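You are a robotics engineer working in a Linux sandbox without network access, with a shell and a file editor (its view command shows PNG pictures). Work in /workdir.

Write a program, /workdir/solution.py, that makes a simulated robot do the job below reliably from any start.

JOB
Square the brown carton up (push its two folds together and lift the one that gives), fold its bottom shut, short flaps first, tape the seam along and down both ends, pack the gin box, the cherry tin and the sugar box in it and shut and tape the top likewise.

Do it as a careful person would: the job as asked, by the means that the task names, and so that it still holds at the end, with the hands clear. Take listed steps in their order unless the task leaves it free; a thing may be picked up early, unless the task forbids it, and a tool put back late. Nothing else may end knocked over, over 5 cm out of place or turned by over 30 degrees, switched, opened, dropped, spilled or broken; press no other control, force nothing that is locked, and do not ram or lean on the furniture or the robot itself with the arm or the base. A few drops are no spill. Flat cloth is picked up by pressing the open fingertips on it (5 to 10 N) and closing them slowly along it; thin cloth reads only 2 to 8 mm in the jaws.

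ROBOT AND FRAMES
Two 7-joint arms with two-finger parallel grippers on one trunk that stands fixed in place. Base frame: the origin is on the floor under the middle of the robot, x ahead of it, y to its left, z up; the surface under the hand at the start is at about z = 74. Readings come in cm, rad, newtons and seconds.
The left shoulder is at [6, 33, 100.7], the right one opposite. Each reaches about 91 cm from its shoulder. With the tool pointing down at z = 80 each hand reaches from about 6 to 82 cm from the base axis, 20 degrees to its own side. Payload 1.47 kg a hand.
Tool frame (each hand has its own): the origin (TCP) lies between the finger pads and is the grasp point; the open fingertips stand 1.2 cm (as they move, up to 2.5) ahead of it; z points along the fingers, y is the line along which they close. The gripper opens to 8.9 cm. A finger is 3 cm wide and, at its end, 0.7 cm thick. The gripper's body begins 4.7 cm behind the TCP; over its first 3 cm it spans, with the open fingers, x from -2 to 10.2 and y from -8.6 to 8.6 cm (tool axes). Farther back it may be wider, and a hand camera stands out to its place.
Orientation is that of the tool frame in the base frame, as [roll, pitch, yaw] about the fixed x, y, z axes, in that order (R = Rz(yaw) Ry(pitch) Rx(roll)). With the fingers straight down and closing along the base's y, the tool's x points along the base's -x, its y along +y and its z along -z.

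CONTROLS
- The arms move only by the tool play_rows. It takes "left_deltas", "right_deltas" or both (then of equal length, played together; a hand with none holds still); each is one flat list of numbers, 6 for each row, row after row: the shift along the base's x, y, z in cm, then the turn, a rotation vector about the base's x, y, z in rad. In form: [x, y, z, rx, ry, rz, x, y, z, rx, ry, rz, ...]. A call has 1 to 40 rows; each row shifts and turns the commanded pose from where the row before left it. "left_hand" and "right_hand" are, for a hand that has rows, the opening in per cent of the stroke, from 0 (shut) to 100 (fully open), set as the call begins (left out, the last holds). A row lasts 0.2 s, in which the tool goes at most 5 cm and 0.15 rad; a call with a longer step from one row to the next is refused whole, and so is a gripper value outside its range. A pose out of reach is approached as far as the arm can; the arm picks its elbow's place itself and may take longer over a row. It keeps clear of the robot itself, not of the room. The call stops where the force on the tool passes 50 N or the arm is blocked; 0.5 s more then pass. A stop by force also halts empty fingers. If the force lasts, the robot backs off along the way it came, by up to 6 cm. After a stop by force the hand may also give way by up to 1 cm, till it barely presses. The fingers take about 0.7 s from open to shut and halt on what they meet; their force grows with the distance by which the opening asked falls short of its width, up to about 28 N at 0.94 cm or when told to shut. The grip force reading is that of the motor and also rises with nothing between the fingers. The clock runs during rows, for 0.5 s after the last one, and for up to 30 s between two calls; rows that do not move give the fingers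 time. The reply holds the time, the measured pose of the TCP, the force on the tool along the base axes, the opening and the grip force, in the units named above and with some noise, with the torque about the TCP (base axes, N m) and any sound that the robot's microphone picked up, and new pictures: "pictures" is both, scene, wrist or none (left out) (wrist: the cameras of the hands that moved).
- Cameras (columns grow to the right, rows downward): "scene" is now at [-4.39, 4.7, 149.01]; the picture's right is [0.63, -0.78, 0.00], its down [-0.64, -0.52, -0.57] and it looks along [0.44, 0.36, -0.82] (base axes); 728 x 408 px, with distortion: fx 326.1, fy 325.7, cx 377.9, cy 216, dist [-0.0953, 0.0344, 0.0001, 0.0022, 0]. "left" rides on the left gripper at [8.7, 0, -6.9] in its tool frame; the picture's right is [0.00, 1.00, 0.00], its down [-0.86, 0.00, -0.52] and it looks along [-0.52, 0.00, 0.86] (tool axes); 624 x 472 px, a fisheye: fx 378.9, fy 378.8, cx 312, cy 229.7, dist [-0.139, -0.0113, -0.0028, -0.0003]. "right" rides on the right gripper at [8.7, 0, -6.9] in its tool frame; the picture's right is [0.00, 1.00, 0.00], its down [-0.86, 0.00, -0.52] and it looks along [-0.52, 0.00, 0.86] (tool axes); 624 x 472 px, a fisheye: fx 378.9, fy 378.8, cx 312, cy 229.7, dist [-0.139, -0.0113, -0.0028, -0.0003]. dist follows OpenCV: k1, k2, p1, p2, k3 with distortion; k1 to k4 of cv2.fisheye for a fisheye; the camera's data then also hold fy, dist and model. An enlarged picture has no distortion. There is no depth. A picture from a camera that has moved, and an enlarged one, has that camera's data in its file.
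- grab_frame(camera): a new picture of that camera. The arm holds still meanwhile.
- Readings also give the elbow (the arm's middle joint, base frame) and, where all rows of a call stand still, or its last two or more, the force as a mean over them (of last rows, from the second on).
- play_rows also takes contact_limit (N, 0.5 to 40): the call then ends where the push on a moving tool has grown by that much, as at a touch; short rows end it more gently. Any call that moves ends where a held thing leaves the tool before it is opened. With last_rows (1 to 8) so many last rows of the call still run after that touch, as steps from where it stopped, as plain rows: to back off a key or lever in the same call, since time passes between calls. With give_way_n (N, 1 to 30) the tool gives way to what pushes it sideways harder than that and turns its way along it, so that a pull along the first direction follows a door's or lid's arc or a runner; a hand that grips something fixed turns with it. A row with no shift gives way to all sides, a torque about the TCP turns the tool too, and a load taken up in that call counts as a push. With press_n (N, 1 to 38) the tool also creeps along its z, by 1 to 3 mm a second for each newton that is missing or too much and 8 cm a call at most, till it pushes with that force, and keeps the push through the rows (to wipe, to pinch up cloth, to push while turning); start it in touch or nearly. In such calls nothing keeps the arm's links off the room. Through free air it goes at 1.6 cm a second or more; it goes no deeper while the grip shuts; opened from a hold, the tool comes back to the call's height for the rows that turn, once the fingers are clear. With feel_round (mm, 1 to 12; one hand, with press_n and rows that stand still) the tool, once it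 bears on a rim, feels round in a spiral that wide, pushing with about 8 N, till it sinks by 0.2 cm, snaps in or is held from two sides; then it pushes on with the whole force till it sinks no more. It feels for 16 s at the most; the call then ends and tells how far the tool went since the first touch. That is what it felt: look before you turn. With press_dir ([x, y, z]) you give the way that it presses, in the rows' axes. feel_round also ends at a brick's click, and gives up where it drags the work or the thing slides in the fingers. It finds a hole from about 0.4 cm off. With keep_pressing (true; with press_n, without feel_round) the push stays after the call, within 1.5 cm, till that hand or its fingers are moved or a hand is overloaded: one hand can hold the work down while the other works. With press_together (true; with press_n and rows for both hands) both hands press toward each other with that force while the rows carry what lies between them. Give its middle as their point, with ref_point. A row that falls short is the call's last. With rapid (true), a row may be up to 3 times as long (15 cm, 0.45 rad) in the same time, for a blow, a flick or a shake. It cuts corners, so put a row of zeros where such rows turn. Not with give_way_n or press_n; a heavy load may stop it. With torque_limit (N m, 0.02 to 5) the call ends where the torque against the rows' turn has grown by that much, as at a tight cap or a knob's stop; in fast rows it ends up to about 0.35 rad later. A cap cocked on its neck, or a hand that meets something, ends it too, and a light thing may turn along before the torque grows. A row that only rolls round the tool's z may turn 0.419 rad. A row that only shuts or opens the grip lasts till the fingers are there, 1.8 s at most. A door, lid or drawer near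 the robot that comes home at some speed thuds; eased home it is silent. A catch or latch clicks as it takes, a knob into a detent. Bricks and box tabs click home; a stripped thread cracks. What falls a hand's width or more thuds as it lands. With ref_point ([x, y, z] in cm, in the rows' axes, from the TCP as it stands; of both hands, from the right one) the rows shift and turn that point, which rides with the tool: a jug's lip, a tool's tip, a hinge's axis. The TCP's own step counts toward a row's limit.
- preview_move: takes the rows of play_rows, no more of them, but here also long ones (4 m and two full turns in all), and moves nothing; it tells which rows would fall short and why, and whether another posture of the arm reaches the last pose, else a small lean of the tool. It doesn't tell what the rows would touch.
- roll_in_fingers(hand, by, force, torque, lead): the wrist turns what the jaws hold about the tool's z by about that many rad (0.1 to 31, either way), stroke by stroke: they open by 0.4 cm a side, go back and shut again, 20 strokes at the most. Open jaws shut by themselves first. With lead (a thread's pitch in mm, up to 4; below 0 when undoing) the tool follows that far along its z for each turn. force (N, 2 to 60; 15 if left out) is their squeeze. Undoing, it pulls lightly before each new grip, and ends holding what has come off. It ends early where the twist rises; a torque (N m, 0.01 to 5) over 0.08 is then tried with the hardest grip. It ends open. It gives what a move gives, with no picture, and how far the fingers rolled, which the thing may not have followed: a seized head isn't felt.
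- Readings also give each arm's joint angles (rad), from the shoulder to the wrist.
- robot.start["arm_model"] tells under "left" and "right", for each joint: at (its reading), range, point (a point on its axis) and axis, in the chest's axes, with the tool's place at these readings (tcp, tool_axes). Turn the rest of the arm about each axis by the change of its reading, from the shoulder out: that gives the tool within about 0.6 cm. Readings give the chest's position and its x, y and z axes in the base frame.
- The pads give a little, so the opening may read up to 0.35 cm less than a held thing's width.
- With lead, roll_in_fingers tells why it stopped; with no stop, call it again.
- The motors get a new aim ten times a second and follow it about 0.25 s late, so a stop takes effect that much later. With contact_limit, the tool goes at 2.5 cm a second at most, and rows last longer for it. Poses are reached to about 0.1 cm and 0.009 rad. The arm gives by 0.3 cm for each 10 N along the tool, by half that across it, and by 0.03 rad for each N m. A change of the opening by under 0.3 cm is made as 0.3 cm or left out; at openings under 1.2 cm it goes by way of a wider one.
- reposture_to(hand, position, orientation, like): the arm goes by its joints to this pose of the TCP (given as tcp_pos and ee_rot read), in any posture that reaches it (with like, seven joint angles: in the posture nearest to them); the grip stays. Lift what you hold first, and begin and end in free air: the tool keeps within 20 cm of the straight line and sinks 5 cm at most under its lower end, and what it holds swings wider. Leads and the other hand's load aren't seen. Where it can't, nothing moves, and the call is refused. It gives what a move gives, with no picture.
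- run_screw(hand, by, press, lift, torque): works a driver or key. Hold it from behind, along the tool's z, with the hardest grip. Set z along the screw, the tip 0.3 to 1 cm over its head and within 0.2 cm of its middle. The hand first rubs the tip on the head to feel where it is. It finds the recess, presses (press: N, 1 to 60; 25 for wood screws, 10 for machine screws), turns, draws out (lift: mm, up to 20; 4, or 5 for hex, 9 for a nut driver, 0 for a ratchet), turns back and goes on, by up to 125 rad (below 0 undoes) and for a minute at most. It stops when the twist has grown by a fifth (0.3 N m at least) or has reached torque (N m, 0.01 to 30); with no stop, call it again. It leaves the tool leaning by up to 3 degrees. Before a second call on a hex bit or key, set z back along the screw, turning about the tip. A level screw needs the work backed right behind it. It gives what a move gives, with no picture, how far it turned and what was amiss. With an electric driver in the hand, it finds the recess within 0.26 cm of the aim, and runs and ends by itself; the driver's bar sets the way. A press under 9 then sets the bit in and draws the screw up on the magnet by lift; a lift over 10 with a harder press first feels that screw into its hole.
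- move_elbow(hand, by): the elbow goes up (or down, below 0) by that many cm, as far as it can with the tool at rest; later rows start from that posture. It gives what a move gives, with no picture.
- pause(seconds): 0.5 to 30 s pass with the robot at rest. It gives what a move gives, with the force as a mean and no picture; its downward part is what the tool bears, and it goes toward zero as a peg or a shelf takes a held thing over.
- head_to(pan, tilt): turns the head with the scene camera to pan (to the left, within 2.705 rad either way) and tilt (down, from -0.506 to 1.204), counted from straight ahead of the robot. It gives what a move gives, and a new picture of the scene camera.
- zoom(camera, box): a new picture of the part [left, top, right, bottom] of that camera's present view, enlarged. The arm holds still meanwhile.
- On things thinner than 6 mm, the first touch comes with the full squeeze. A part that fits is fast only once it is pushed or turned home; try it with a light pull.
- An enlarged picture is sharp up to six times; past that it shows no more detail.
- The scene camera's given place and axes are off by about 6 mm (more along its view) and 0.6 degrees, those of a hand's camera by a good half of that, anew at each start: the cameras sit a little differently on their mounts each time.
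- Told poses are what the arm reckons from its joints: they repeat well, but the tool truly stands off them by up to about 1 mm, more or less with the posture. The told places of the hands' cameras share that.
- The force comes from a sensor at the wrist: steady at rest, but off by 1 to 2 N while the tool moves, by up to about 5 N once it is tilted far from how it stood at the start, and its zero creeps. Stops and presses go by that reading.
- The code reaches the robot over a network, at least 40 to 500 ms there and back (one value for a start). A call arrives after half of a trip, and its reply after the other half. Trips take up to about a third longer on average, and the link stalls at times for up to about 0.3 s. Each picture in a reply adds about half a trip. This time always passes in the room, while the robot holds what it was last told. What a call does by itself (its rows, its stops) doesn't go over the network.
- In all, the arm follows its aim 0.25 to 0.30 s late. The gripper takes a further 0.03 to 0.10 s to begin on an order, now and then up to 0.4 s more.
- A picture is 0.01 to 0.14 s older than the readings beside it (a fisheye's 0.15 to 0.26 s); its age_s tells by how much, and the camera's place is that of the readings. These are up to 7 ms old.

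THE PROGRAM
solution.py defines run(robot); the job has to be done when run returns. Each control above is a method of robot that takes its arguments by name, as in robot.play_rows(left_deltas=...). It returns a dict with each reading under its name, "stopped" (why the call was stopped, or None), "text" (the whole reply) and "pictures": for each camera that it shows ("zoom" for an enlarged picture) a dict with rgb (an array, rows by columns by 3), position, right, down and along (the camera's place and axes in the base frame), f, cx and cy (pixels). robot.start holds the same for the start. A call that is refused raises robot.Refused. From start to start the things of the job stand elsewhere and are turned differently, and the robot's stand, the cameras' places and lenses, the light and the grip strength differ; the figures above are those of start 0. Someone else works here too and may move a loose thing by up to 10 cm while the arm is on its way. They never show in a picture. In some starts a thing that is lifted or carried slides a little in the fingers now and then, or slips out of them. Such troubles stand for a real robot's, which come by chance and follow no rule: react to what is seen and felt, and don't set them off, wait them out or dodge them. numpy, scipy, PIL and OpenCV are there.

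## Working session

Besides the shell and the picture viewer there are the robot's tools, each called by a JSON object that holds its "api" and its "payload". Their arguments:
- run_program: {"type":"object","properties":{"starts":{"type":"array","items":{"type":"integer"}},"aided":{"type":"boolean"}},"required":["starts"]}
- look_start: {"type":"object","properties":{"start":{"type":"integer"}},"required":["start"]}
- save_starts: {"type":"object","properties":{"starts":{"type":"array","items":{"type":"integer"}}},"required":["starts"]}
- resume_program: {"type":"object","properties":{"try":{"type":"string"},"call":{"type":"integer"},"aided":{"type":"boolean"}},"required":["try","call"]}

Start 0 reads:
time_s: 0.0
left_tcp_pos: [27.59, 41.1, 101.47]
left_ee_rot: [-3.142, 0.002, -3.141]
left_wrist_force: [0.0, 0.0, 0.0]
left_ft_torque: [0.0, 0.0, 0.0]
left_gripper_width: 8.87
left_gripper_force: 0.0
left_joint angles: [-0.784, -0.941, 0.286, 2.594, 0.232, 1.471, 2.506]
left_elbow: [-7.6, 17.3, 122.01]
right_tcp_pos: [45.6, 7.76, 101.78]
right_ee_rot: [3.141, 0.0, -3.141]
right_wrist_force: [0.0, 0.0, 0.0]
right_ft_torque: [0.0, 0.0, 0.0]
right_gripper_width: 8.87
right_gripper_force: 0.1
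right_joint angles: [0.733, 0.318, 0.08, 1.489, -0.026, 1.337, -2.327]
right_elbow: [16.19, -23.2, 126.9]
chest position: [-0.0, 0.01, 100.71]
chest axes: [[1.0, 0.0004, 0.0], [-0.0004, 1.0, 0.0], [0.0, 0.0, 1.0]]
head pan, tilt: [0.681, 0.97]
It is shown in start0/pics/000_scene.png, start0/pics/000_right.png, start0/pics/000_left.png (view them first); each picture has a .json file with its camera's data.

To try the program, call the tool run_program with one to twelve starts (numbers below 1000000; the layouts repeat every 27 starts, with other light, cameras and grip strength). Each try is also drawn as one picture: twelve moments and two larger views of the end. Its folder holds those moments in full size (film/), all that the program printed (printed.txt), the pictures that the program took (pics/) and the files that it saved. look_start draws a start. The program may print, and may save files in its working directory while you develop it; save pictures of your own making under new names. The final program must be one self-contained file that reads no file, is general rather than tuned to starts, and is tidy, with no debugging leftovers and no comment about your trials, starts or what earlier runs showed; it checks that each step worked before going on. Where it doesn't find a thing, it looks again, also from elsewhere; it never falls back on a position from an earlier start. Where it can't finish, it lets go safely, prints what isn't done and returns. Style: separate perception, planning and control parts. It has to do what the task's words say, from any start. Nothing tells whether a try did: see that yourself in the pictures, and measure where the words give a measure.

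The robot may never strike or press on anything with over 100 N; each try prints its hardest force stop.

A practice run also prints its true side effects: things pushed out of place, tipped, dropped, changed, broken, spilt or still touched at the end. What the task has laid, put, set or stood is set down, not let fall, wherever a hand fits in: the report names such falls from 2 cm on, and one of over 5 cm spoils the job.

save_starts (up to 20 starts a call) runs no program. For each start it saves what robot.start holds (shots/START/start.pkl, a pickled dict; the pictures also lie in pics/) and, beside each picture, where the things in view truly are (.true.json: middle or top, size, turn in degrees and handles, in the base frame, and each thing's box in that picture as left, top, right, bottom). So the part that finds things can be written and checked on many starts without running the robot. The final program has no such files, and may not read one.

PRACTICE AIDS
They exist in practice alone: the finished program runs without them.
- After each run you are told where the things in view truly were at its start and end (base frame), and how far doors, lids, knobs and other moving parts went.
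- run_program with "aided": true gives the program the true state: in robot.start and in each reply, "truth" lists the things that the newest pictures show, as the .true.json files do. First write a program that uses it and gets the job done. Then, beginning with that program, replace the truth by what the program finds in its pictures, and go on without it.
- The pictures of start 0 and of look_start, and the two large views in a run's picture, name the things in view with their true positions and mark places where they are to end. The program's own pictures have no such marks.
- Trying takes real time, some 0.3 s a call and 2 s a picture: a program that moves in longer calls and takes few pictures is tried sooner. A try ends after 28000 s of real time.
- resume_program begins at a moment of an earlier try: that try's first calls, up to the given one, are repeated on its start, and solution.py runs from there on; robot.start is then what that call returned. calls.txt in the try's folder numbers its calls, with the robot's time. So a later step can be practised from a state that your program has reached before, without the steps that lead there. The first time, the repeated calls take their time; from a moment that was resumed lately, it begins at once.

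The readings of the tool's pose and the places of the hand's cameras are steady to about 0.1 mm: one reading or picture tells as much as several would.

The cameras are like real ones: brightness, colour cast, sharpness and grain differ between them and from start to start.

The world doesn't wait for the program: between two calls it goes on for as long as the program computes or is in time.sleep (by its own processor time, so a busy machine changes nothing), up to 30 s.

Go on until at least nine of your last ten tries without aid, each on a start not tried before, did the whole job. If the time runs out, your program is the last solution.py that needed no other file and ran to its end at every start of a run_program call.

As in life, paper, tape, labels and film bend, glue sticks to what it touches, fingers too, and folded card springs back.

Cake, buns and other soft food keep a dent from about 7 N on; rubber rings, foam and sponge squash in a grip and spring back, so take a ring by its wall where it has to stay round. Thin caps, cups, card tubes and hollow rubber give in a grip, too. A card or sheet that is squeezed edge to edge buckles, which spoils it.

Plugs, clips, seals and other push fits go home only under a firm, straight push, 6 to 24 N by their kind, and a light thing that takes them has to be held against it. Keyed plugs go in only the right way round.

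```bash
cd /workdir; ls -la; find . -type f | head -50; cat start0/pics/*.json; nproc; free -g; python3 -V
```

```text
total 16
drwxr-xr-x  4 agent agent 4096 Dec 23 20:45 .
drwxr-xr-x 22 root  root  4096 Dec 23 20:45 ..
drwxr-xr-x  2 agent agent 4096 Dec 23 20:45 pics
drwxr-xr-x  3 agent agent 4096 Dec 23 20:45 start0
./start0/pics/000_scene.png
./start0/pics/000_left.json
./start0/pics/000_left.png
./start0/pics/000_scene.json
./start0/pics/000_right.png
./start0/pics/000_right.json
{"position": [18.95, 41.2, 108.47], "right": [0.0006, 1.0, 0.0003], "down": [0.8556, -0.0007, 0.5176], "along": [0.5176, 0.0, -0.8556], "f": 378.9, "cx": 312.0, "cy": 229.7, "fy": 378.8, "dist": [-0.139, -0.0113, -0.0028, -0.0003], "model": "fisheye", "age_s": 0.192}{"position": [36.85, 7.79, 108.7], "right": [0.0002, 1.0, 0.0006], "down": [0.8565, -0.0005, 0.5162], "along": [0.5162, 0.0004, -0.8565], "f": 378.9, "cx": 312.0, "cy": 229.7, "fy": 378.8, "dist": [-0.139, -0.0113, -0.0028, -0.0003], "model": "fisheye", "age_s": 0.214}{"position": [-4.39, 4.7, 149.01], "right": [0.6294, -0.7771, 0.0], "down": [-0.641, -0.5192, -0.5653], "along": [0.4393, 0.3558, -0.8249], "f": 326.1, "cx": 377.9, "cy": 216.0, "fy": 325.7, "dist": [-0.0953, 0.0344, 0.0001, 0.0022, 0], "model": "radial", "age_s": 0.078}2
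               total        used        free      shared  buff/cache   available
Mem:               3           0           3           0           0           3
Swap:              0           0           0
Python 3.13.15
```

View /workdir/start0/pics/000_scene.png

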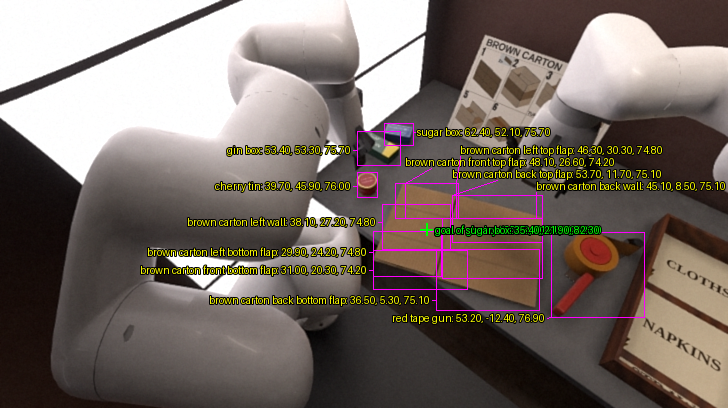

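View /workdir/start0/pics/000_right.png

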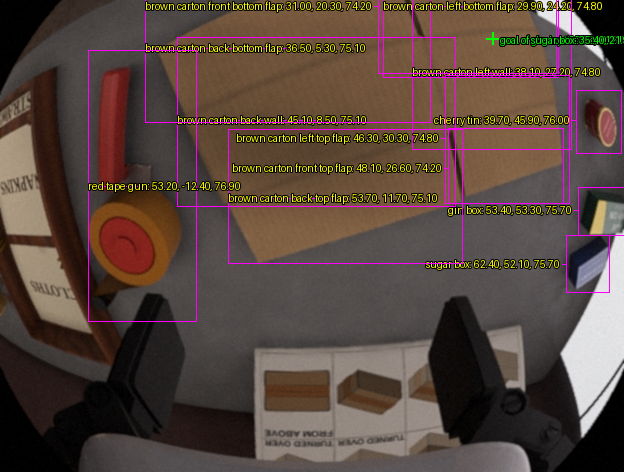

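View /workdir/start0/pics/000_left.png

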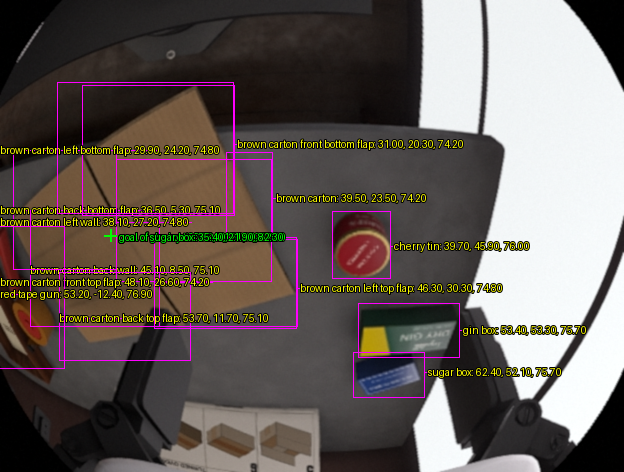

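{"api": "save_starts", "payload": {"starts": [0,1,2,3,4,5,6,7,8,9,10,11,12,13,14,15,16,17,18,19]}}

```text
shots/0: start.pkl, pics/000_scene.true.json, pics/000_right.true.json, pics/000_left.true.json
shots/1: start.pkl, pics/000_scene.true.json, pics/000_right.true.json, pics/000_left.true.json
shots/2: start.pkl, pics/000_scene.true.json, pics/000_right.true.json, pics/000_left.true.json
shots/3: start.pkl, pics/000_scene.true.json, pics/000_right.true.json, pics/000_left.true.json
shots/4: start.pkl, pics/000_scene.true.json, pics/000_right.true.json, pics/000_left.true.json
shots/5: start.pkl, pics/000_scene.true.json, pics/000_right.true.json, pics/000_left.true.json
shots/6: start.pkl, pics/000_scene.true.json, pics/000_right.true.json, pics/000_left.true.json
shots/7: start.pkl, pics/000_scene.true.json, pics/000_right.true.json, pics/000_left.true.json
shots/8: start.pkl, pics/000_scene.true.json, pics/000_right.true.json, pics/000_left.true.json
shots/9: start.pkl, pics/000_scene.true.json, pics/000_right.true.json, pics/000_left.true.json
shots/10: start.pkl, pics/000_scene.true.json, pics/000_right.true.json, pics/000_left.true.json
shots/11: start.pkl, pics/000_scene.true.json, pics/000_right.true.json, pics/000_left.true.json
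shots/12: start.pkl, pics/000_scene.true.json, pics/000_right.true.json, pics/000_left.true.json
shots/13: start.pkl, pics/000_scene.true.json, pics/000_right.true.json, pics/000_left.true.json
shots/14: start.pkl, pics/000_scene.true.json, pics/000_right.true.json, pics/000_left.true.json
shots/15: start.pkl, pics/000_scene.true.json, pics/000_right.true.json, pics/000_left.true.json
shots/16: start.pkl, pics/000_scene.true.json, pics/000_right.true.json, pics/000_left.true.json
shots/17: start.pkl, pics/000_scene.true.json, pics/000_right.true.json, pics/000_left.true.json
shots/18: start.pkl, pics/000_scene.true.json, pics/000_right.true.json, pics/000_left.true.json
shots/19: start.pkl, pics/000_scene.true.json, pics/000_right.true.json, pics/000_left.true.json
```

```bash
cd /workdir; ls shots shots/0 shots/0/pics; cat shots/0/pics/000_scene.true.json
```

```text
shots:
0
1
10
11
12
13
14
15
16
17
18
19
2
3
4
5
6
7
8
9

shots/0:
pics
start.pkl

shots/0/pics:
000_left.json
000_left.png
000_left.true.json
000_right.json
000_right.png
000_right.true.json
000_scene.json
000_scene.png
000_scene.true.json
{"time_s": 0.0, "things": [{"name": "brown carton", "centre": [39.5, 23.5, 74.2], "size": [24.0, 10.1, 0.4], "yaw": -70.0, "tilt": 0, "foot_top_z": [74.0, 74.3]}, {"name": "gin box", "centre": [53.4, 53.3, 75.7], "size": [12.5, 5.5, 3.4], "yaw": -89.0, "tilt": 0, "foot_top_z": [74.0, 77.4], "box": [357, 131, 400, 165]}, {"name": "brown carton inside", "top": [35.4, 21.9, 82.3], "size": [22.8, 14.8], "yaw": -70.0}, {"name": "cherry tin", "centre": [39.7, 45.9, 76.0], "size": [5.6, 5.6, 4.0], "yaw": -32.0, "tilt": 0, "foot_top_z": [74.0, 78.0], "box": [357, 172, 377, 197]}, {"name": "sugar box", "centre": [62.4, 52.1, 75.7], "size": [8.5, 5.0, 3.5], "yaw": -66.0, "tilt":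 0, "foot_top_z": [74.0, 77.5], "box": [384, 123, 413, 145]}, {"name": "brown carton back wall", "centre": [45.1, 8.5, 75.1], "moves": "turns", "axis": [-0.94, -0.35, 0.0], "pivot": [49.3, -2.8, 74.9], "now": 178.0, "shut_open": [90.0, 0.0], "box": [442, 218, 542, 278]}, {"name": "brown carton back top flap", "centre": [53.7, 11.7, 75.1], "handles": [[56.7, 12.8, 75.1]], "moves": "turns", "axis": [-0.35, 0.94, 0.0], "pivot": [49.9, 10.2, 75.1], "now": 0.0, "shut_open": [90.0, 0.0], "box": [452, 195, 542, 242]}, {"name": "brown carton back bottom flap", "centre": [36.5, 5.3, 75.1], "handles": [[34.9, 0.5, 75.1]], "moves": "turns", "axis": [0.35, -0.94, 0.0], "pivot": [40.4, 6.7, 75.1], "now": 0.0, "shut_open": [90.0, 0.0], "box": [436, 249, 539, 310]}, {"name": "brown carton left bottom flap", "centre": [29.9, 24.2, 74.8], "handles": [[27.8, 20.7, 74.9]], "moves": "turns", "axis": [0.35, -0.94, 0.03], "pivot": [33.8, 25.6, 74.8], "now": 0.0, "shut_open": [90.0, 0.0], "box": [373, 231, 441, 276]}, {"name": "brown carton left wall", "centre": [38.1, 27.2, 74.8], "moves": "turns", "axis": [-0.94, -0.35, 0.0], "pivot": [40.9, 19.7, 74.9], "now": 2.0, "shut_open": [90.0, 0.0], "box": [382, 204, 450, 249]}, {"name": "brown carton front top flap", "centre": [48.1, 26.6, 74.2], "handles": [[51.1, 27.8, 74.2]], "moves": "turns", "axis": [0.35, -0.94, 0.0], "pivot": [44.3, 25.2, 74.2], "now": 0.0, "shut_open": [90.0, 0.0], "box": [405, 183, 458, 218]}, {"name": "brown carton front bottom flap", "centre": [31.0, 20.3, 74.2], "handles": [[26.6, 22.8, 74.2]], "moves": "turns", "axis": [-0.35, 0.94, 0.0], "pivot": [34.8, 21.7, 74.2], "now": 0.0, "shut_open": [90.0, 0.0], "box": [373, 250, 467, 289]}, {"name": "red tape gun", "centre": [53.2, -12.4, 76.9], "size": [30.7, 12.5, 5.8], "yaw":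 -11.0, "tilt": 0, "foot_top_z": [74.0, 79.8], "handles": [[43.7, -12.4, 76.9]], "box": [551, 232, 644, 317]}, {"name": "brown carton left top flap", "centre": [46.3, 30.3, 74.8], "handles": [[49.4, 31.4, 74.8]], "moves": "turns", "axis": [-0.35, 0.94, -0.03], "pivot": [42.5, 28.9, 74.8], "now": 0.0, "shut_open": [90.0, 0.0], "box": [395, 183, 456, 218]}]}
```

{"api": "save_starts", "payload": {"starts": [20,21,22,23,24,25,26,27,28,29]}}

```text
shots/20: start.pkl, pics/000_scene.true.json, pics/000_right.true.json, pics/000_left.true.json
shots/21: start.pkl, pics/000_scene.true.json, pics/000_right.true.json, pics/000_left.true.json
shots/22: start.pkl, pics/000_scene.true.json, pics/000_right.true.json, pics/000_left.true.json
shots/23: start.pkl, pics/000_scene.true.json, pics/000_right.true.json, pics/000_left.true.json
shots/24: start.pkl, pics/000_scene.true.json, pics/000_right.true.json, pics/000_left.true.json
shots/25: start.pkl, pics/000_scene.true.json, pics/000_right.true.json, pics/000_left.true.json
shots/26: start.pkl, pics/000_scene.true.json, pics/000_right.true.json, pics/000_left.true.json
shots/27: start.pkl, pics/000_scene.true.json, pics/000_right.true.json, pics/000_left.true.json
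shots/28: start.pkl, pics/000_scene.true.json, pics/000_right.true.json, pics/000_left.true.json
shots/29: start.pkl, pics/000_scene.true.json, pics/000_right.true.json, pics/000_left.true.json
```

```bash
cd /workdir; cat > /tmp/a.py <<'E'
import json,glob,pickle
import numpy as np
for s in range(30):
    th={}
    for f in glob.glob(f'shots/{s}/pics/*.true.json'):
        for t in json.load(open(f))['things']: th[t['name']]=t
    d=pickle.load(open(f'shots/{s}/start.pkl','rb'))
    print('==',s,d['left_tcp_pos'],d['right_tcp_pos'],d.get('head pan, tilt'))
    for n,t in th.items():
        if 'flap' in n or 'wall' in n: continue
        print('   ',n,t.get('centre',t.get('top')),t['size'],t['yaw'],t.get('handles',''))
d=pickle.load(open(f'shots/0/start.pkl','rb'))
for k,v in d.items():
    if k!='pictures': print(k,v)
print({k:{a:b for a,b in v.items() if a!='rgb'} for k,v in d['pictures'].items()})
E
python3 /tmp/a.py
```

```text
== 0 [27.59, 41.1, 101.47] [45.6, 7.76, 101.78] [0.681, 0.97]
    brown carton [39.5, 23.5, 74.2] [24.0, 10.1, 0.4] -70.0 
    gin box [53.4, 53.3, 75.7] [12.5, 5.5, 3.4] -89.0 
    brown carton inside [35.4, 21.9, 82.3] [22.8, 14.8] -70.0 
    cherry tin [39.7, 45.9, 76.0] [5.6, 5.6, 4.0] -32.0 
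    sugar box [62.4, 52.1, 75.7] [8.5, 5.0, 3.5] -66.0 
    red tape gun [53.2, -12.4, 76.9] [30.7, 12.5, 5.8] -11.0 [[43.7, -12.4, 76.9]]
== 1 [38.61, 36.87, 108.38] [55.07, -2.13, 99.08] [0.408, 0.846]
    gin box [70.4, 43.6, 75.7] [12.5, 5.5, 3.4] -52.0 
    brown carton inside [53.3, 11.3, 82.3] [22.8, 14.8] -90.0 
    cherry tin [77.1, 29.9, 76.0] [5.6, 5.6, 4.0] -77.0 
    sugar box [48.4, 37.8, 75.7] [8.5, 5.0, 3.5] -109.0 
    red tape gun [61.9, -24.2, 76.9] [30.7, 12.5, 5.8] 0.0 [[52.6, -25.9, 76.9]]
== 2 [41.69, 33.32, 101.68] [45.77, -6.44, 99.48] [0.309, 0.85]
    brown carton [56.7, 10.7, 74.2] [24.0, 10.1, 0.4] -97.0 
    gin box [69.2, 39.9, 75.7] [12.5, 5.5, 3.4] 172.0 
    brown carton inside [52.3, 11.2, 82.3] [22.8, 14.8] -97.0 
    cherry tin [54.4, 35.3, 76.0] [5.6, 5.6, 4.0] 61.0 
    sugar box [44.2, 34.0, 75.7] [8.5, 5.0, 3.5] -68.0 
    red tape gun [61.3, -26.1, 76.9] [30.7, 12.5, 5.8] 5.0 [[52.1, -28.6, 76.9]]
== 3 [42.47, 48.19, 107.8] [45.95, 5.61, 102.92] [0.485, 0.862]
    brown carton [49.2, 23.5, 74.2] [24.0, 10.1, 0.4] -85.0 
    gin box [68.7, 42.1, 75.7] [12.5, 5.5, 3.4] -120.0 
    brown carton inside [44.7, 23.1, 82.3] [22.8, 14.8] -85.0 
    cherry tin [44.6, 50.3, 76.0] [5.6, 5.6, 4.0] 150.0 
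    sugar box [52.0, 41.1, 75.7] [8.5, 5.0, 3.5] -178.0 
== 4 [47.42, 43.15, 97.5] [46.26, 0.31, 100.61] [0.506, 0.881]
    brown carton [60.7, 13.1, 74.2] [24.0, 10.1, 0.4] -116.0 
    gin box [64.6, 34.8, 75.7] [12.5, 5.5, 3.4] 17.0 
    brown carton inside [56.7, 15.1, 82.3] [22.8, 14.8] -116.0 
    cherry tin [65.5, 46.1, 76.0] [5.6, 5.6, 4.0] 95.0 
    sugar box [44.1, 42.2, 75.7] [8.5, 5.0, 3.5] 45.0 
    red tape gun [62.7, -20.4, 76.9] [30.7, 12.5, 5.8] 10.0 [[53.8, -23.7, 76.9]]
== 5 [37.16, 38.78, 103.77] [46.02, -4.94, 98.14] [0.333, 0.901]
    brown carton [51.1, 7.3, 74.2] [24.0, 10.1, 0.4] -78.0 
    gin box [66.4, 32.5, 75.7] [12.5, 5.5, 3.4] 91.0 
    brown carton inside [46.7, 6.4, 82.3] [22.8, 14.8] -78.0 
    cherry tin [50.6, 28.6, 76.0] [5.6, 5.6, 4.0] 68.0 
    sugar box [50.4, 39.0, 75.7] [8.5, 5.0, 3.5] -62.0 
    red tape gun [66.6, -25.7, 76.9] [30.7, 12.5, 5.8] -17.0 [[57.2, -24.6, 76.9]]
== 6 [39.11, 36.36, 103.33] [46.24, 1.59, 101.4] [0.291, 0.929]
    brown carton [50.6, 10.9, 74.2] [24.0, 10.1, 0.4] -59.0 
    gin box [60.0, 31.0, 75.7] [12.5, 5.5, 3.4] -2.0 
    brown carton inside [46.8, 8.6, 82.3] [22.8, 14.8] -59.0 
    cherry tin [59.0, 40.6, 76.0] [5.6, 5.6, 4.0] 140.0 
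    sugar box [47.4, 34.4, 75.7] [8.5, 5.0, 3.5] 101.0 
    red tape gun [58.2, -27.5, 76.9] [30.7, 12.5, 5.8] 11.0 [[49.4, -31.0, 76.9]]
== 7 [39.08, 36.39, 108.32] [46.33, -0.42, 107.74] [0.15, 0.86]
    gin box [80.5, 38.7, 75.7] [12.5, 5.5, 3.4] 42.0 
    brown carton inside [57.3, 11.0, 82.3] [22.8, 14.8] -90.0 
    cherry tin [67.5, 36.5, 76.0] [5.6, 5.6, 4.0] 156.0 
    sugar box [49.1, 28.2, 75.7] [8.5, 5.0, 3.5] 99.0 
== 8 [37.58, 31.87, 108.36] [48.44, -7.31, 99.55] [0.374, 0.845]
    brown carton [60.0, 9.6, 74.2] [24.0, 10.1, 0.4] -77.0 
    gin box [80.4, 40.0, 75.7] [12.5, 5.5, 3.4] -167.0 
    brown carton inside [55.7, 8.6, 82.3] [22.8, 14.8] -77.0 
    cherry tin [60.0, 41.6, 76.0] [5.6, 5.6, 4.0] -78.0 
    sugar box [55.6, 29.9, 75.7] [8.5, 5.0, 3.5] -20.0 
    red tape gun [67.2, -24.7, 76.9] [30.7, 12.5, 5.8] -9.0 [[57.7, -24.9, 76.9]]
== 9 [37.1, 38.46, 108.24] [46.24, -1.72, 103.91] [0.302, 0.834]
    gin box [65.4, 31.1, 75.7] [12.5, 5.5, 3.4] -21.0 
    brown carton inside [59.9, 10.3, 82.3] [22.8, 14.8] -100.0 
    cherry tin [55.7, 41.2, 76.0] [5.6, 5.6, 4.0] -155.0 
    sugar box [51.5, 30.5, 75.7] [8.5, 5.0, 3.5] 89.0 
== 10 [41.69, 37.35, 107.95] [50.13, -1.24, 102.67] [0.304, 0.813]
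    gin box [68.8, 40.5, 75.7] [12.5, 5.5, 3.4] -85.0 
    brown carton inside [52.3, 16.0, 82.3] [22.8, 14.8] -90.0 
    cherry tin [53.2, 38.8, 76.0] [5.6, 5.6, 4.0] -162.0 
    sugar box [77.9, 41.8, 75.7] [8.5, 5.0, 3.5] -80.0 
    red tape gun [61.7, -21.8, 76.9] [30.7, 12.5, 5.8] -2.0 [[52.2, -23.2, 76.9]]
== 11 [36.21, 39.73, 108.36] [38.85, 4.55, 107.04] [0.504, 0.878]
    gin box [68.6, 40.5, 75.7] [12.5, 5.5, 3.4] -122.0 
    brown carton inside [56.7, 18.9, 82.3] [22.8, 14.8] -96.0 
    cherry tin [55.1, 37.9, 76.0] [5.6, 5.6, 4.0] 75.0 
    sugar box [43.1, 39.7, 75.7] [8.5, 5.0, 3.5] 179.0 
== 12 [46.8, 41.73, 108.36] [46.11, 3.94, 97.38] [0.295, 0.899]
    brown carton [52.2, 12.6, 74.2] [24.0, 10.1, 0.4] -74.0 
    gin box [65.3, 41.5, 75.7] [12.5, 5.5, 3.4] -49.0 
    brown carton inside [47.9, 11.4, 82.3] [22.8, 14.8] -74.0 
    cherry tin [52.6, 45.6, 76.0] [5.6, 5.6, 4.0] -25.0 
    sugar box [40.8, 34.6, 75.7] [8.5, 5.0, 3.5] 135.0 
    red tape gun [58.4, -22.8, 76.9] [30.7, 12.5, 5.8] -7.0 [[48.9, -23.4, 76.9]]
    leaflet [87.3, 3.2, 87.3] [42.0, 19.3, 26.5] -87.0 
== 13 [35.47, 39.91, 107.97] [46.28, -0.12, 102.88] [0.457, 0.843]
    gin box [75.7, 42.1, 75.7] [12.5, 5.5, 3.4] -159.0 
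    brown carton inside [55.7, 17.0, 82.3] [22.8, 14.8] -102.0 
    cherry tin [52.0, 44.4, 76.0] [5.6, 5.6, 4.0] -129.0 
    sugar box [43.1, 39.6, 75.7] [8.5, 5.0, 3.5] 110.0 
    red tape gun [61.7, -21.8, 76.9] [30.7, 12.5, 5.8] -2.0 [[52.2, -23.2, 76.9]]
== 14 [37.35, 41.19, 97.9] [45.98, -5.56, 102.13] [0.255, 0.822]
    brown carton [61.2, 14.7, 74.2] [24.0, 10.1, 0.4] -62.0 
    gin box [74.7, 40.0, 75.7] [12.5, 5.5, 3.4] -42.0 
    brown carton inside [57.3, 12.6, 82.3] [22.8, 14.8] -62.0 
    cherry tin [62.3, 44.8, 76.0] [5.6, 5.6, 4.0] 44.0 
    sugar box [54.1, 35.9, 75.7] [8.5, 5.0, 3.5] -90.0 
    red tape gun [69.9, -20.8, 76.9] [30.7, 12.5, 5.8] 13.0 [[61.2, -24.6, 76.9]]
== 15 [28.95, 36.13, 107.19] [46.28, 0.54, 105.81] [0.442, 0.846]
    gin box [72.2, 42.8, 75.7] [12.5, 5.5, 3.4] 170.0 
    brown carton inside [62.0, 18.3, 82.3] [22.8, 14.8] -109.0 
    cherry tin [59.4, 36.4, 76.0] [5.6, 5.6, 4.0] 153.0 
    sugar box [58.4, 45.0, 75.7] [8.5, 5.0, 3.5] -3.0 
== 16 [36.88, 41.54, 108.46] [46.29, -0.42, 102.4] [0.634, 0.836]
    brown carton [57.7, 17.8, 74.2] [24.0, 10.1, 0.4] -80.0 
    gin box [67.7, 40.8, 75.7] [12.5, 5.5, 3.4] 86.0 
    brown carton inside [53.3, 17.1, 82.3] [22.8, 14.8] -80.0 
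    cherry tin [58.0, 39.6, 76.0] [5.6, 5.6, 4.0] -83.0 
    sugar box [45.3, 42.4, 75.7] [8.5, 5.0, 3.5] 160.0 
    red tape gun [61.6, -19.0, 76.9] [30.7, 12.5, 5.8] -10.0 [[52.1, -19.1, 76.9]]
== 17 [33.49, 42.02, 106.02] [46.09, 4.01, 98.26] [0.356, 0.864]
    brown carton [50.8, 13.4, 74.2] [24.0, 10.1, 0.4] -75.0 
    gin box [72.8, 44.0, 75.7] [12.5, 5.5, 3.4] -76.0 
    brown carton inside [46.5, 12.3, 82.3] [22.8, 14.8] -75.0 
    cherry tin [44.6, 40.4, 76.0] [5.6, 5.6, 4.0] 12.0 
    sugar box [44.5, 32.6, 75.7] [8.5, 5.0, 3.5] -3.0 
    red tape gun [58.6, -20.3, 76.9] [30.7, 12.5, 5.8] 3.0 [[49.3, -22.6, 76.9]]
== 18 [33.91, 45.08, 97.35] [38.94, 4.0, 106.38] [0.564, 0.909]
    brown carton [37.8, 24.4, 74.2] [24.0, 10.1, 0.4] -92.0 
    gin box [58.6, 54.4, 75.7] [12.5, 5.5, 3.4] 1.0 
    brown carton inside [33.4, 24.6, 82.3] [22.8, 14.8] -92.0 
    cherry tin [39.1, 51.5, 76.0] [5.6, 5.6, 4.0] -19.0 
    sugar box [28.7, 46.4, 75.7] [8.5, 5.0, 3.5] 6.0 
    red tape gun [47.4, -10.4, 76.9] [30.7, 12.5, 5.8] -19.0 [[38.0, -9.1, 76.9]]
    leaflet [75.3, 16.8, 87.3] [42.0, 19.3, 26.5] -89.0 
== 19 [39.88, 35.57, 105.76] [46.23, -1.21, 106.08] [0.255, 0.826]
    gin box [75.1, 27.7, 75.7] [12.5, 5.5, 3.4] -3.0 
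    brown carton inside [60.2, 11.0, 82.3] [22.8, 14.8] -90.0 
    cherry tin [63.5, 34.1, 76.0] [5.6, 5.6, 4.0] 168.0 
    sugar box [50.2, 28.2, 75.7] [8.5, 5.0, 3.5] 70.0 
    red tape gun [65.2, -22.7, 76.9] [30.7, 12.5, 5.8] -12.0 [[55.7, -22.5, 76.9]]
== 20 [39.58, 41.11, 108.34] [53.25, -2.12, 103.88] [0.548, 0.838]
    brown carton [56.8, 16.0, 74.2] [24.0, 10.1, 0.4] -90.0 
    gin box [68.8, 40.5, 75.7] [12.5, 5.5, 3.4] -85.0 
    brown carton inside [52.3, 16.0, 82.3] [22.8, 14.8] -90.0 
    cherry tin [59.5, 36.7, 76.0] [5.6, 5.6, 4.0] -126.0 
    sugar box [41.7, 36.4, 75.7] [8.5, 5.0, 3.5] 83.0 
    red tape gun [61.7, -21.8, 76.9] [30.7, 12.5, 5.8] -2.0 [[52.2, -23.2, 76.9]]
== 21 [42.46, 48.03, 100.65] [46.24, 1.13, 104.87] [0.663, 0.93]
    brown carton [40.7, 19.7, 74.2] [24.0, 10.1, 0.4] -98.0 
    gin box [62.6, 33.8, 75.7] [12.5, 5.5, 3.4] -96.0 
    brown carton inside [36.3, 20.3, 82.3] [22.8, 14.8] -98.0 
    cherry tin [50.6, 44.9, 76.0] [5.6, 5.6, 4.0] -48.0 
    sugar box [39.5, 46.9, 75.7] [8.5, 5.0, 3.5] -95.0 
    red tape gun [52.9, -17.4, 76.9] [30.7, 12.5, 5.8] 14.0 [[44.2, -21.3, 76.9]]
    leaflet [79.8, 17.4, 87.3] [42.0, 19.3, 26.5] -87.0 
== 22 [45.34, 29.66, 98.91] [46.24, -2.72, 100.71] [0.182, 0.801]
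    gin box [81.8, 39.1, 75.7] [12.5, 5.5, 3.4] 148.0 
    brown carton inside [60.3, 8.8, 82.3] [22.8, 14.8] -113.0 
    cherry tin [69.3, 29.3, 76.0] [5.6, 5.6, 4.0] -41.0 
    sugar box [57.8, 37.4, 75.7] [8.5, 5.0, 3.5] 75.0 
    red tape gun [72.5, -25.6, 76.9] [30.7, 12.5, 5.8] 15.0 [[63.9, -29.7, 76.9]]
== 23 [37.1, 36.46, 108.37] [46.26, 1.4, 103.83] [0.387, 0.873]
    brown carton [52.1, 14.8, 74.2] [24.0, 10.1, 0.4] -72.0 
    gin box [68.7, 44.6, 75.7] [12.5, 5.5, 3.4] 0.0 
    brown carton inside [47.9, 13.5, 82.3] [22.8, 14.8] -72.0 
    cherry tin [61.0, 33.6, 76.0] [5.6, 5.6, 4.0] -21.0 
    sugar box [46.9, 39.0, 75.7] [8.5, 5.0, 3.5] -117.0 
    red tape gun [65.0, -20.9, 76.9] [30.7, 12.5, 5.8] -6.0 [[55.5, -21.6, 76.9]]
== 24 [29.58, 39.81, 104.9] [46.13, 3.52, 102.39] [0.316, 0.864]
    gin box [71.2, 32.2, 75.7] [12.5, 5.5, 3.4] 87.0 
    brown carton inside [44.8, 17.3, 82.3] [22.8, 14.8] -94.0 
    cherry tin [53.3, 45.3, 76.0] [5.6, 5.6, 4.0] -71.0 
    sugar box [42.8, 37.3, 75.7] [8.5, 5.0, 3.5] 25.0 
    red tape gun [58.4, -21.5, 76.9] [30.7, 12.5, 5.8] -11.0 [[48.9, -21.4, 76.9]]
== 25 [49.27, 41.46, 104.3] [46.05, -4.71, 100.45] [0.312, 0.784]
    brown carton [60.5, 14.4, 74.2] [24.0, 10.1, 0.4] -91.0 
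    gin box [84.0, 43.7, 75.7] [12.5, 5.5, 3.4] 23.0 
    brown carton inside [56.1, 14.5, 82.3] [22.8, 14.8] -91.0 
    cherry tin [71.9, 36.9, 76.0] [5.6, 5.6, 4.0] -160.0 
    sugar box [61.1, 35.5, 75.7] [8.5, 5.0, 3.5] -170.0 
    red tape gun [73.2, -24.2, 76.9] [30.7, 12.5, 5.8] -4.0 [[63.7, -25.2, 76.9]]
== 26 [35.96, 43.96, 108.44] [38.9, 4.62, 105.16] [0.696, 0.946]
    gin box [71.9, 44.2, 75.7] [12.5, 5.5, 3.4] 48.0 
    brown carton inside [50.5, 20.4, 82.3] [22.8, 14.8] -101.0 
    cherry tin [60.6, 45.9, 76.0] [5.6, 5.6, 4.0] 19.0 
    sugar box [43.3, 44.1, 75.7] [8.5, 5.0, 3.5] -117.0 
    red tape gun [56.7, -21.8, 76.9] [30.7, 12.5, 5.8] -2.0 [[47.3, -23.2, 76.9]]
== 27 [32.54, 40.44, 101.89] [46.06, 4.34, 100.99] [0.44, 0.929]
    brown carton [39.6, 23.5, 74.2] [24.0, 10.1, 0.4] -70.0 
    gin box [53.5, 53.3, 75.7] [12.5, 5.5, 3.4] -89.0 
    brown carton inside [35.4, 21.9, 82.3] [22.8, 14.8] -70.0 
    cherry tin [39.7, 45.9, 76.0] [5.6, 5.6, 4.0] -33.0 
    sugar box [62.4, 52.1, 75.7] [8.5, 5.0, 3.5] -66.0 
    red tape gun [53.2, -12.4, 76.9] [30.7, 12.5, 5.8] -11.0 [[43.7, -12.4, 76.9]]
== 28 [40.93, 42.4, 105.17] [56.91, -2.32, 99.57] [0.253, 0.845]
    brown carton [57.7, 11.3, 74.2] [24.0, 10.1, 0.4] -90.0 
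    gin box [70.4, 43.5, 75.7] [12.5, 5.5, 3.4] -52.0 
    brown carton inside [53.3, 11.3, 82.3] [22.8, 14.8] -90.0 
    cherry tin [77.1, 29.8, 76.0] [5.6, 5.6, 4.0] -77.0 
    sugar box [48.4, 37.8, 75.7] [8.5, 5.0, 3.5] -109.0 
    red tape gun [61.9, -24.3, 76.9] [30.7, 12.5, 5.8] 0.0 [[52.5, -26.0, 76.9]]
    leaflet [93.9, 18.1, 87.3] [42.0, 19.3, 26.5] -87.0 
== 29 [41.87, 33.17, 105.3] [46.22, 1.35, 106.14] [0.215, 0.885]
    gin box [69.2, 39.9, 75.7] [12.5, 5.5, 3.4] 172.0 
    brown carton inside [52.3, 11.2, 82.3] [22.8, 14.8] -97.0 
    cherry tin [54.4, 35.3, 76.0] [5.6, 5.6, 4.0] 61.0 
    sugar box [44.2, 34.0, 75.7] [8.5, 5.0, 3.5] -68.0 
    red tape gun [61.3, -26.1, 76.9] [30.7, 12.5, 5.8] 5.0 [[52.1, -28.7, 76.9]]
stopped None
text time_s: 0.0
left_tcp_pos: [27.59, 41.1, 101.47]
left_ee_rot: [-3.142, 0.002, -3.141]
left_wrist_force: [0.0, 0.0, 0.0]
left_ft_torque: [0.0, 0.0, 0.0]
left_gripper_width: 8.87
left_gripper_force: 0.0
left_joint angles: [-0.784, -0.941, 0.286, 2.594, 0.232, 1.471, 2.506]
left_elbow: [-7.6, 17.3, 122.01]
right_tcp_pos: [45.6, 7.76, 101.78]
right_ee_rot: [3.141, 0.0, -3.141]
right_wrist_force: [0.0, 0.0, 0.0]
right_ft_torque: [0.0, 0.0, 0.0]
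right_gripper_width: 8.87
right_gripper_force: 0.1
right_joint angles: [0.733, 0.318, 0.08, 1.489, -0.026, 1.337, -2.327]
right_elbow: [16.19, -23.2, 126.9]
chest position: [-0.0, 0.01, 100.71]
chest axes: [[1.0, 0.0004, 0.0], [-0.0004, 1.0, 0.0], [0.0, 0.0, 1.0]]
head pan, tilt: [0.681, 0.97]
time_s 0.0
left_tcp_pos [27.59, 41.1, 101.47]
left_ee_rot [-3.142, 0.002, -3.141]
left_wrist_force [0.0, 0.0, 0.0]
left_ft_torque [0.0, 0.0, 0.0]
left_gripper_width 8.87
left_gripper_force 0.0
left_joint angles [-0.784, -0.941, 0.286, 2.594, 0.232, 1.471, 2.506]
left_elbow [-7.6, 17.3, 122.01]
right_tcp_pos [45.6, 7.76, 101.78]
right_ee_rot [3.141, 0.0, -3.141]
right_wrist_force [0.0, 0.0, 0.0]
right_ft_torque [0.0, 0.0, 0.0]
right_gripper_width 8.87
right_gripper_force 0.1
right_joint angles [0.733, 0.318, 0.08, 1.489, -0.026, 1.337, -2.327]
right_elbow [16.19, -23.2, 126.9]
chest position [-0.0, 0.01, 100.71]
chest axes [[1.0, 0.0004, 0.0], [-0.0004, 1.0, 0.0], [0.0, 0.0, 1.0]]
head pan, tilt [0.681, 0.97]
arm_model {'left': {'at': [-0.78453, -0.94073, 0.28623, 2.59286, 0.23195, 1.47149, 2.50559], 'range': [[-3.05433, 3.05433], [-2.02458, 2.05949], [-3.05433, 3.05433], [-0.05236, 3.15905], [-3.05433, 3.05433], [-1.65806, 3.10669], [-3.05433, 3.05433]], 'point': [[6.0, 33.0, 0.0], [6.0, 33.0, 0.0], [-10.76, 16.27, 17.26], [-7.61, 17.32, 21.33], [21.46, 36.58, 25.47], [21.46, 36.58, 25.47], [27.59, 41.09, 15.77]], 'axis': [[0.0, 0.0, -1.0], [-0.7064, 0.7078, 0.0], [0.5719, 0.5708, -0.5892], [-0.56, 0.7965, 0.2281], [-0.8006, -0.5911, 0.0984], [-0.594, 0.8045, -0.0007], [-0.001, 0.0002, 1.0]], 'slides': [False, False, False, False, False, False, False], 'tcp': [27.6, 41.09, 0.79], 'tool_axes': [[-1.0, 0.0, -0.001], [0.0, 1.0, -0.0002], [0.001, -0.0002, -1.0]]}, 'right': {'at': [0.73391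, 0.31817, 0.08046, 1.48824, -0.02548, 1.33657, -2.32565], 'range': [[-3.05433, 3.05433], [-2.02458, 2.05949], [-3.05433, 3.05433], [-0.05236, 3.15905], [-3.05433, 3.05433], [-1.65806, 3.10669], [-3.05433, 3.05433]], 'point': [[6.0, -33.0, 0.0], [6.0, -33.0, 0.0], [12.81, -26.86, 27.83], [16.22, -23.22, 26.19], [40.41, 2.23, 25.77], [40.41, 2.23, 25.77], [45.61, 7.77, 16.06]], 'axis': [[0.0, 0.0, 1.0], [-0.6698, 0.7426, 0.0], [0.2324, 0.2096, 0.9498], [-0.7242, 0.6891, 0.0251], [0.6662, 0.7086, -0.2324], [-0.7285, 0.685, 0.0003], [-0.0005, 0.0, -1.0]], 'slides': [False, False, False, False, False, False, False], 'tcp': [45.61, 7.76, 1.08], 'tool_axes': [[-1.0, -0.0003, 0.0005], [-0.0003, 1.0, 0.0], [-0.0005, 0.0, -1.0]]}}
{'scene': {'position': array([ -4.39,   4.7 , 149.01]), 'right': array([ 0.6294, -0.7771,  0.    ]), 'down': array([-0.641 , -0.5192, -0.5653]), 'along': array([ 0.4393,  0.3558, -0.8249]), 'f': 326.1, 'cx': 377.9, 'cy': 216.0, 'fy': 325.7, 'dist': array([-0.0953,  0.0344,  0.0001,  0.0022,  0.    ]), 'model': 'radial', 'age_s': 0.078}, 'right': {'position': array([ 36.85,   7.79, 108.7 ]), 'right': array([2.e-04, 1.e+00, 6.e-04]), 'down': array([ 8.565e-01, -5.000e-04,  5.162e-01]), 'along': array([ 5.162e-01,  4.000e-04, -8.565e-01]), 'f': 378.9, 'cx': 312.0, 'cy': 229.7, 'fy': 378.8, 'dist': array([-0.139 , -0.0113, -0.0028, -0.0003]), 'model': 'fisheye', 'age_s': 0.214}, 'left': {'position': array([ 18.95,  41.2 , 108.47]), 'right': array([6.e-04, 1.e+00, 3.e-04]), 'down': array([ 8.556e-01, -7.000e-04,  5.176e-01]), 'along': array([ 0.5176,  0.    , -0.8556]), 'f': 378.9, 'cx': 312.0, 'cy': 229.7, 'fy': 378.8, 'dist': array([-0.139 , -0.0113, -0.0028, -0.0003]), 'model': 'fisheye', 'age_s': 0.192}}
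```

```bash
cd /workdir; cat > solution.py <<'E'
import numpy as np
def run(robot):
    print(robot.start['truth'])
    r=robot.play_rows(right_deltas=[0,-4,0.5,0,0,0]*9, left_deltas=[0,2,0,0,0,0]*9)
    print(r['text'])
    r=robot.head_to(pan=0.15,tilt=0.65)
    print(r['text'])
    robot.zoom(camera='scene',box=[280,130,480,290])
    r=robot.head_to(pan=0.0,tilt=0.9)
    r=robot.play_rows(right_deltas=[1,1.5,-1,0,0,0]*10, pictures='both')
    print(r['text'])
E
```

```text
(no output)
```

{"api": "run_program", "payload": {"starts": [0], "aided": true}}

```text
start 0: the program ran to its end; ended at 8 s after 5 calls; force stops 1, the hardest at 65 N; side effects: none; picture: runs/003_start0/film.png
truly, at the start (base frame, cm): brown carton middle [39.5, 23.5, 74.2], turned -70.0 degrees; gin box middle [53.4, 53.3, 75.7], turned -89.0 degrees; brown carton inside top [35.4, 21.9, 82.3], turned -70.0 degrees; cherry tin middle [39.7, 45.9, 76.0], turned -32.0 degrees; sugar box middle [62.4, 52.1, 75.7], turned -66.0 degrees; brown carton back wall middle [45.1, 8.5, 75.1], turned to 178.0 degrees (shut 90.0, open 0.0); brown carton back top flap middle [53.7, 11.7, 75.1], turned to 0.0 degrees (shut 90.0, open 0.0); brown carton back bottom flap middle [36.5, 5.3, 75.1], turned to 0.0 degrees (shut 90.0, open 0.0); brown carton left bottom flap middle [29.9, 24.2, 74.8], turned to 0.0 degrees (shut 90.0, open 0.0); brown carton left wall middle [38.1, 27.2, 74.8], turned to 2.0 degrees (shut 90.0, open 0.0); brown carton front top flap middle [48.1, 26.6, 74.2], turned to 0.0 degrees (shut 90.0, open 0.0); brown carton front bottom flap middle [31.0, 20.3, 74.2], turned to 0.0 degrees (shut 90.0, open 0.0); red tape gun middle [53.2, -12.4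, 76.9], turned -11.0 degrees; brown carton left top flap middle [46.3, 30.3, 74.8], turned to 0.0 degrees (shut 90.0, open 0.0)
truly, at the end (base frame, cm): brown carton middle [39.5, 23.5, 74.2], turned -70.0 degrees; gin box middle [53.4, 53.3, 75.7], turned -89.0 degrees; brown carton inside top [35.4, 21.9, 82.3], turned -70.0 degrees; cherry tin middle [39.7, 45.9, 76.0], turned -32.0 degrees; sugar box middle [62.4, 52.1, 75.7], turned -66.0 degrees; red tape gun middle [53.2, -12.4, 76.9], turned -11.0 degrees; brown carton right wall middle [46.5, 4.7, 74.5], turned to 2.0 degrees (shut 90.0, open 0.0); brown carton back wall middle [45.1, 8.5, 75.1], turned to 178.0 degrees (shut 90.0, open 0.0); brown carton back top flap middle [53.7, 11.7, 75.1], turned to 0.0 degrees (shut 90.0, open 0.0); brown carton right bottom flap middle [38.3, 1.7, 74.5], turned to -0.0 degrees (shut 90.0, open 0.0); brown carton back bottom flap middle [36.5, 5.3, 75.1], turned to 0.0 degrees (shut 90.0, open 0.0); bar caddy middle [57.4, -36.5, 76.9], turned -90.0 degrees; brown carton left wall middle [38.1, 27.2, 74.8], turned to 2.0 degrees (shut 90.0, open 0.0); brown carton left bottom flap middle [29.9, 24.2, 74.8], turned to 0.0 degrees (shut 90.0, open 0.0); brown carton front top flap middle [48.1, 26.6, 74.2], turned to 0.0 degrees (shut 90.0, open 0.0); brown carton left top flap middle [46.3, 30.3, 74.8], turned to 0.0 degrees (shut 90.0, open 0.0)
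truly, parts that move: brown carton back wall turns from 90 (shut) to 0 (open) degrees: 178 at the start, 178 to 178 on the way, 178 at the end; brown carton back top flap turns from 90 (shut) to 0 (open) degrees: 0 at the start, 0 to 0 on the way, 0 at the end; brown carton back bottom flap turns from 90 (shut) to 0 (open) degrees: 0 at the start, 0 to 0 on the way, 0 at the end; brown carton left bottom flap turns from 90 (shut) to 0 (open) degrees: 0 at the start, 0 to 0 on the way, 0 at the end; brown carton left wall turns from 90 (shut) to 0 (open) degrees: 2 at the start, 2 to 2 on the way, 2 at the end; brown carton front top flap turns from 90 (shut) to 0 (open) degrees: 0 at the start, 0 to 0 on the way, 0 at the end; brown carton front bottom flap turns from 90 (shut) to 0 (open) degrees: 0 at the start, 0 to 0 on the way, 0 at the end; brown carton left top flap turns from 90 (shut) to 0 (open) degrees: 0 at the start, 0 to 0 on the way, 0 at the end
 2.482, 0.035, 1.243, 2.311]
left_elbow: [-1.41, 21.69, 127.22]
right_tcp_pos: [45.68, -23.02, 105.7]
right_ee_rot: [3.142, 0.004, 3.131]
right_wrist_force: [1.0, -4.1, 1.0]
right_ft_torque: [0.34, 0.1, 0.01]
right_gripper_width: 8.87
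right_gripper_force: 0.1
right_joint angles: [0.428, -0.241, -0.157, 2.032, -0.04, 1.346, -2.847]
right_elbow: [4.51, -34.61, 130.41]
left joints allow a turn about the tool's z of: [6.283, -2.094]
right joints allow a turn about the tool's z of: [6.109, -0.175]
chest position: [-0.0, -0.09, 100.73]
chest axes: [[1.0, -0.0003, 0.0001], [0.0003, 1.0, 0.0011], [-0.0001, -0.0011, 1.0]]
head pan, tilt: [0.681, 0.97]
stops so far: 1, the hardest at 65 N
stopped in row 9 (left hand): the force on the tool passed its limit at 65 N (the readings are from after the stop); the commanded pose is now the measured one
time_s: 3.7
left_tcp_pos: [27.52, 54.9, 101.45]
left_ee_rot: [3.077, 0.003, 3.136]
left_wrist_force: [-1.5, -8.1, 3.6]
left_ft_torque: [0.87, -0.11, 0.09]
left_gripper_width: 8.43
left_gripper_force: 0.0
left_joint angles: [-0.934, -0.639, 0.134, 2.475, 0.04, 1.253, 2.302]
left_elbow: [-1.3, 21.92, 127.32]
right_tcp_pos: [45.61, -22.42, 105.56]
right_ee_rot: [3.138, 0.002, -3.14]
right_wrist_force: [-0.2, -0.2, -0.4]
right_ft_torque: [0.04, -0.02, 0.0]
right_gripper_width: 8.87
right_gripper_force: 0.2
right_joint angles: [0.433, -0.239, -0.152, 2.035, -0.035, 1.34, -2.85]
right_elbow: [4.62, -34.51, 130.42]
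chest position: [-0.01, -0.03, 100.7]
chest axes: [[1.0, 0.0, 0.0001], [0.0, 1.0, 0.0003], [-0.0001, -0.0003, 1.0]]
head pan, tilt: [0.15, 0.651]
stops so far: 1, the hardest at 65 N
time_s: 7.7
left_tcp_pos: [27.53, 54.9, 101.44]
left_ee_rot: [3.077, 0.003, 3.135]
left_wrist_force: [-1.3, -8.2, 3.6]
left_ft_torque: [0.86, -0.13, 0.07]
left_gripper_width: 8.43
left_gripper_force: 0.1
left_joint angles: [-0.934, -0.639, 0.134, 2.475, 0.04, 1.253, 2.3]
left_elbow: [-1.3, 21.92, 127.32]
right_tcp_pos: [55.64, -7.37, 95.56]
right_ee_rot: [3.14, 0.0, -3.14]
right_wrist_force: [-0.2, -0.1, 0.1]
right_ft_torque: [0.03, -0.04, 0.0]
right_gripper_width: 8.87
right_gripper_force: 0.0
right_joint angles: [0.517, 0.305, -0.047, 1.684, 0.017, 1.15, -2.677]
right_elbow: [18.1, -26.39, 127.1]
right joints allow a turn about the tool's z of: [6.283, -0.349]
chest position: [-0.01, -0.03, 100.7]
chest axes: [[1.0, 0.0, 0.0001], [0.0, 1.0, 0.0003], [-0.0001, -0.0003, 1.0]]
head pan, tilt: [0.0, 0.902]
stops so far: 1, the hardest at 65 N
```

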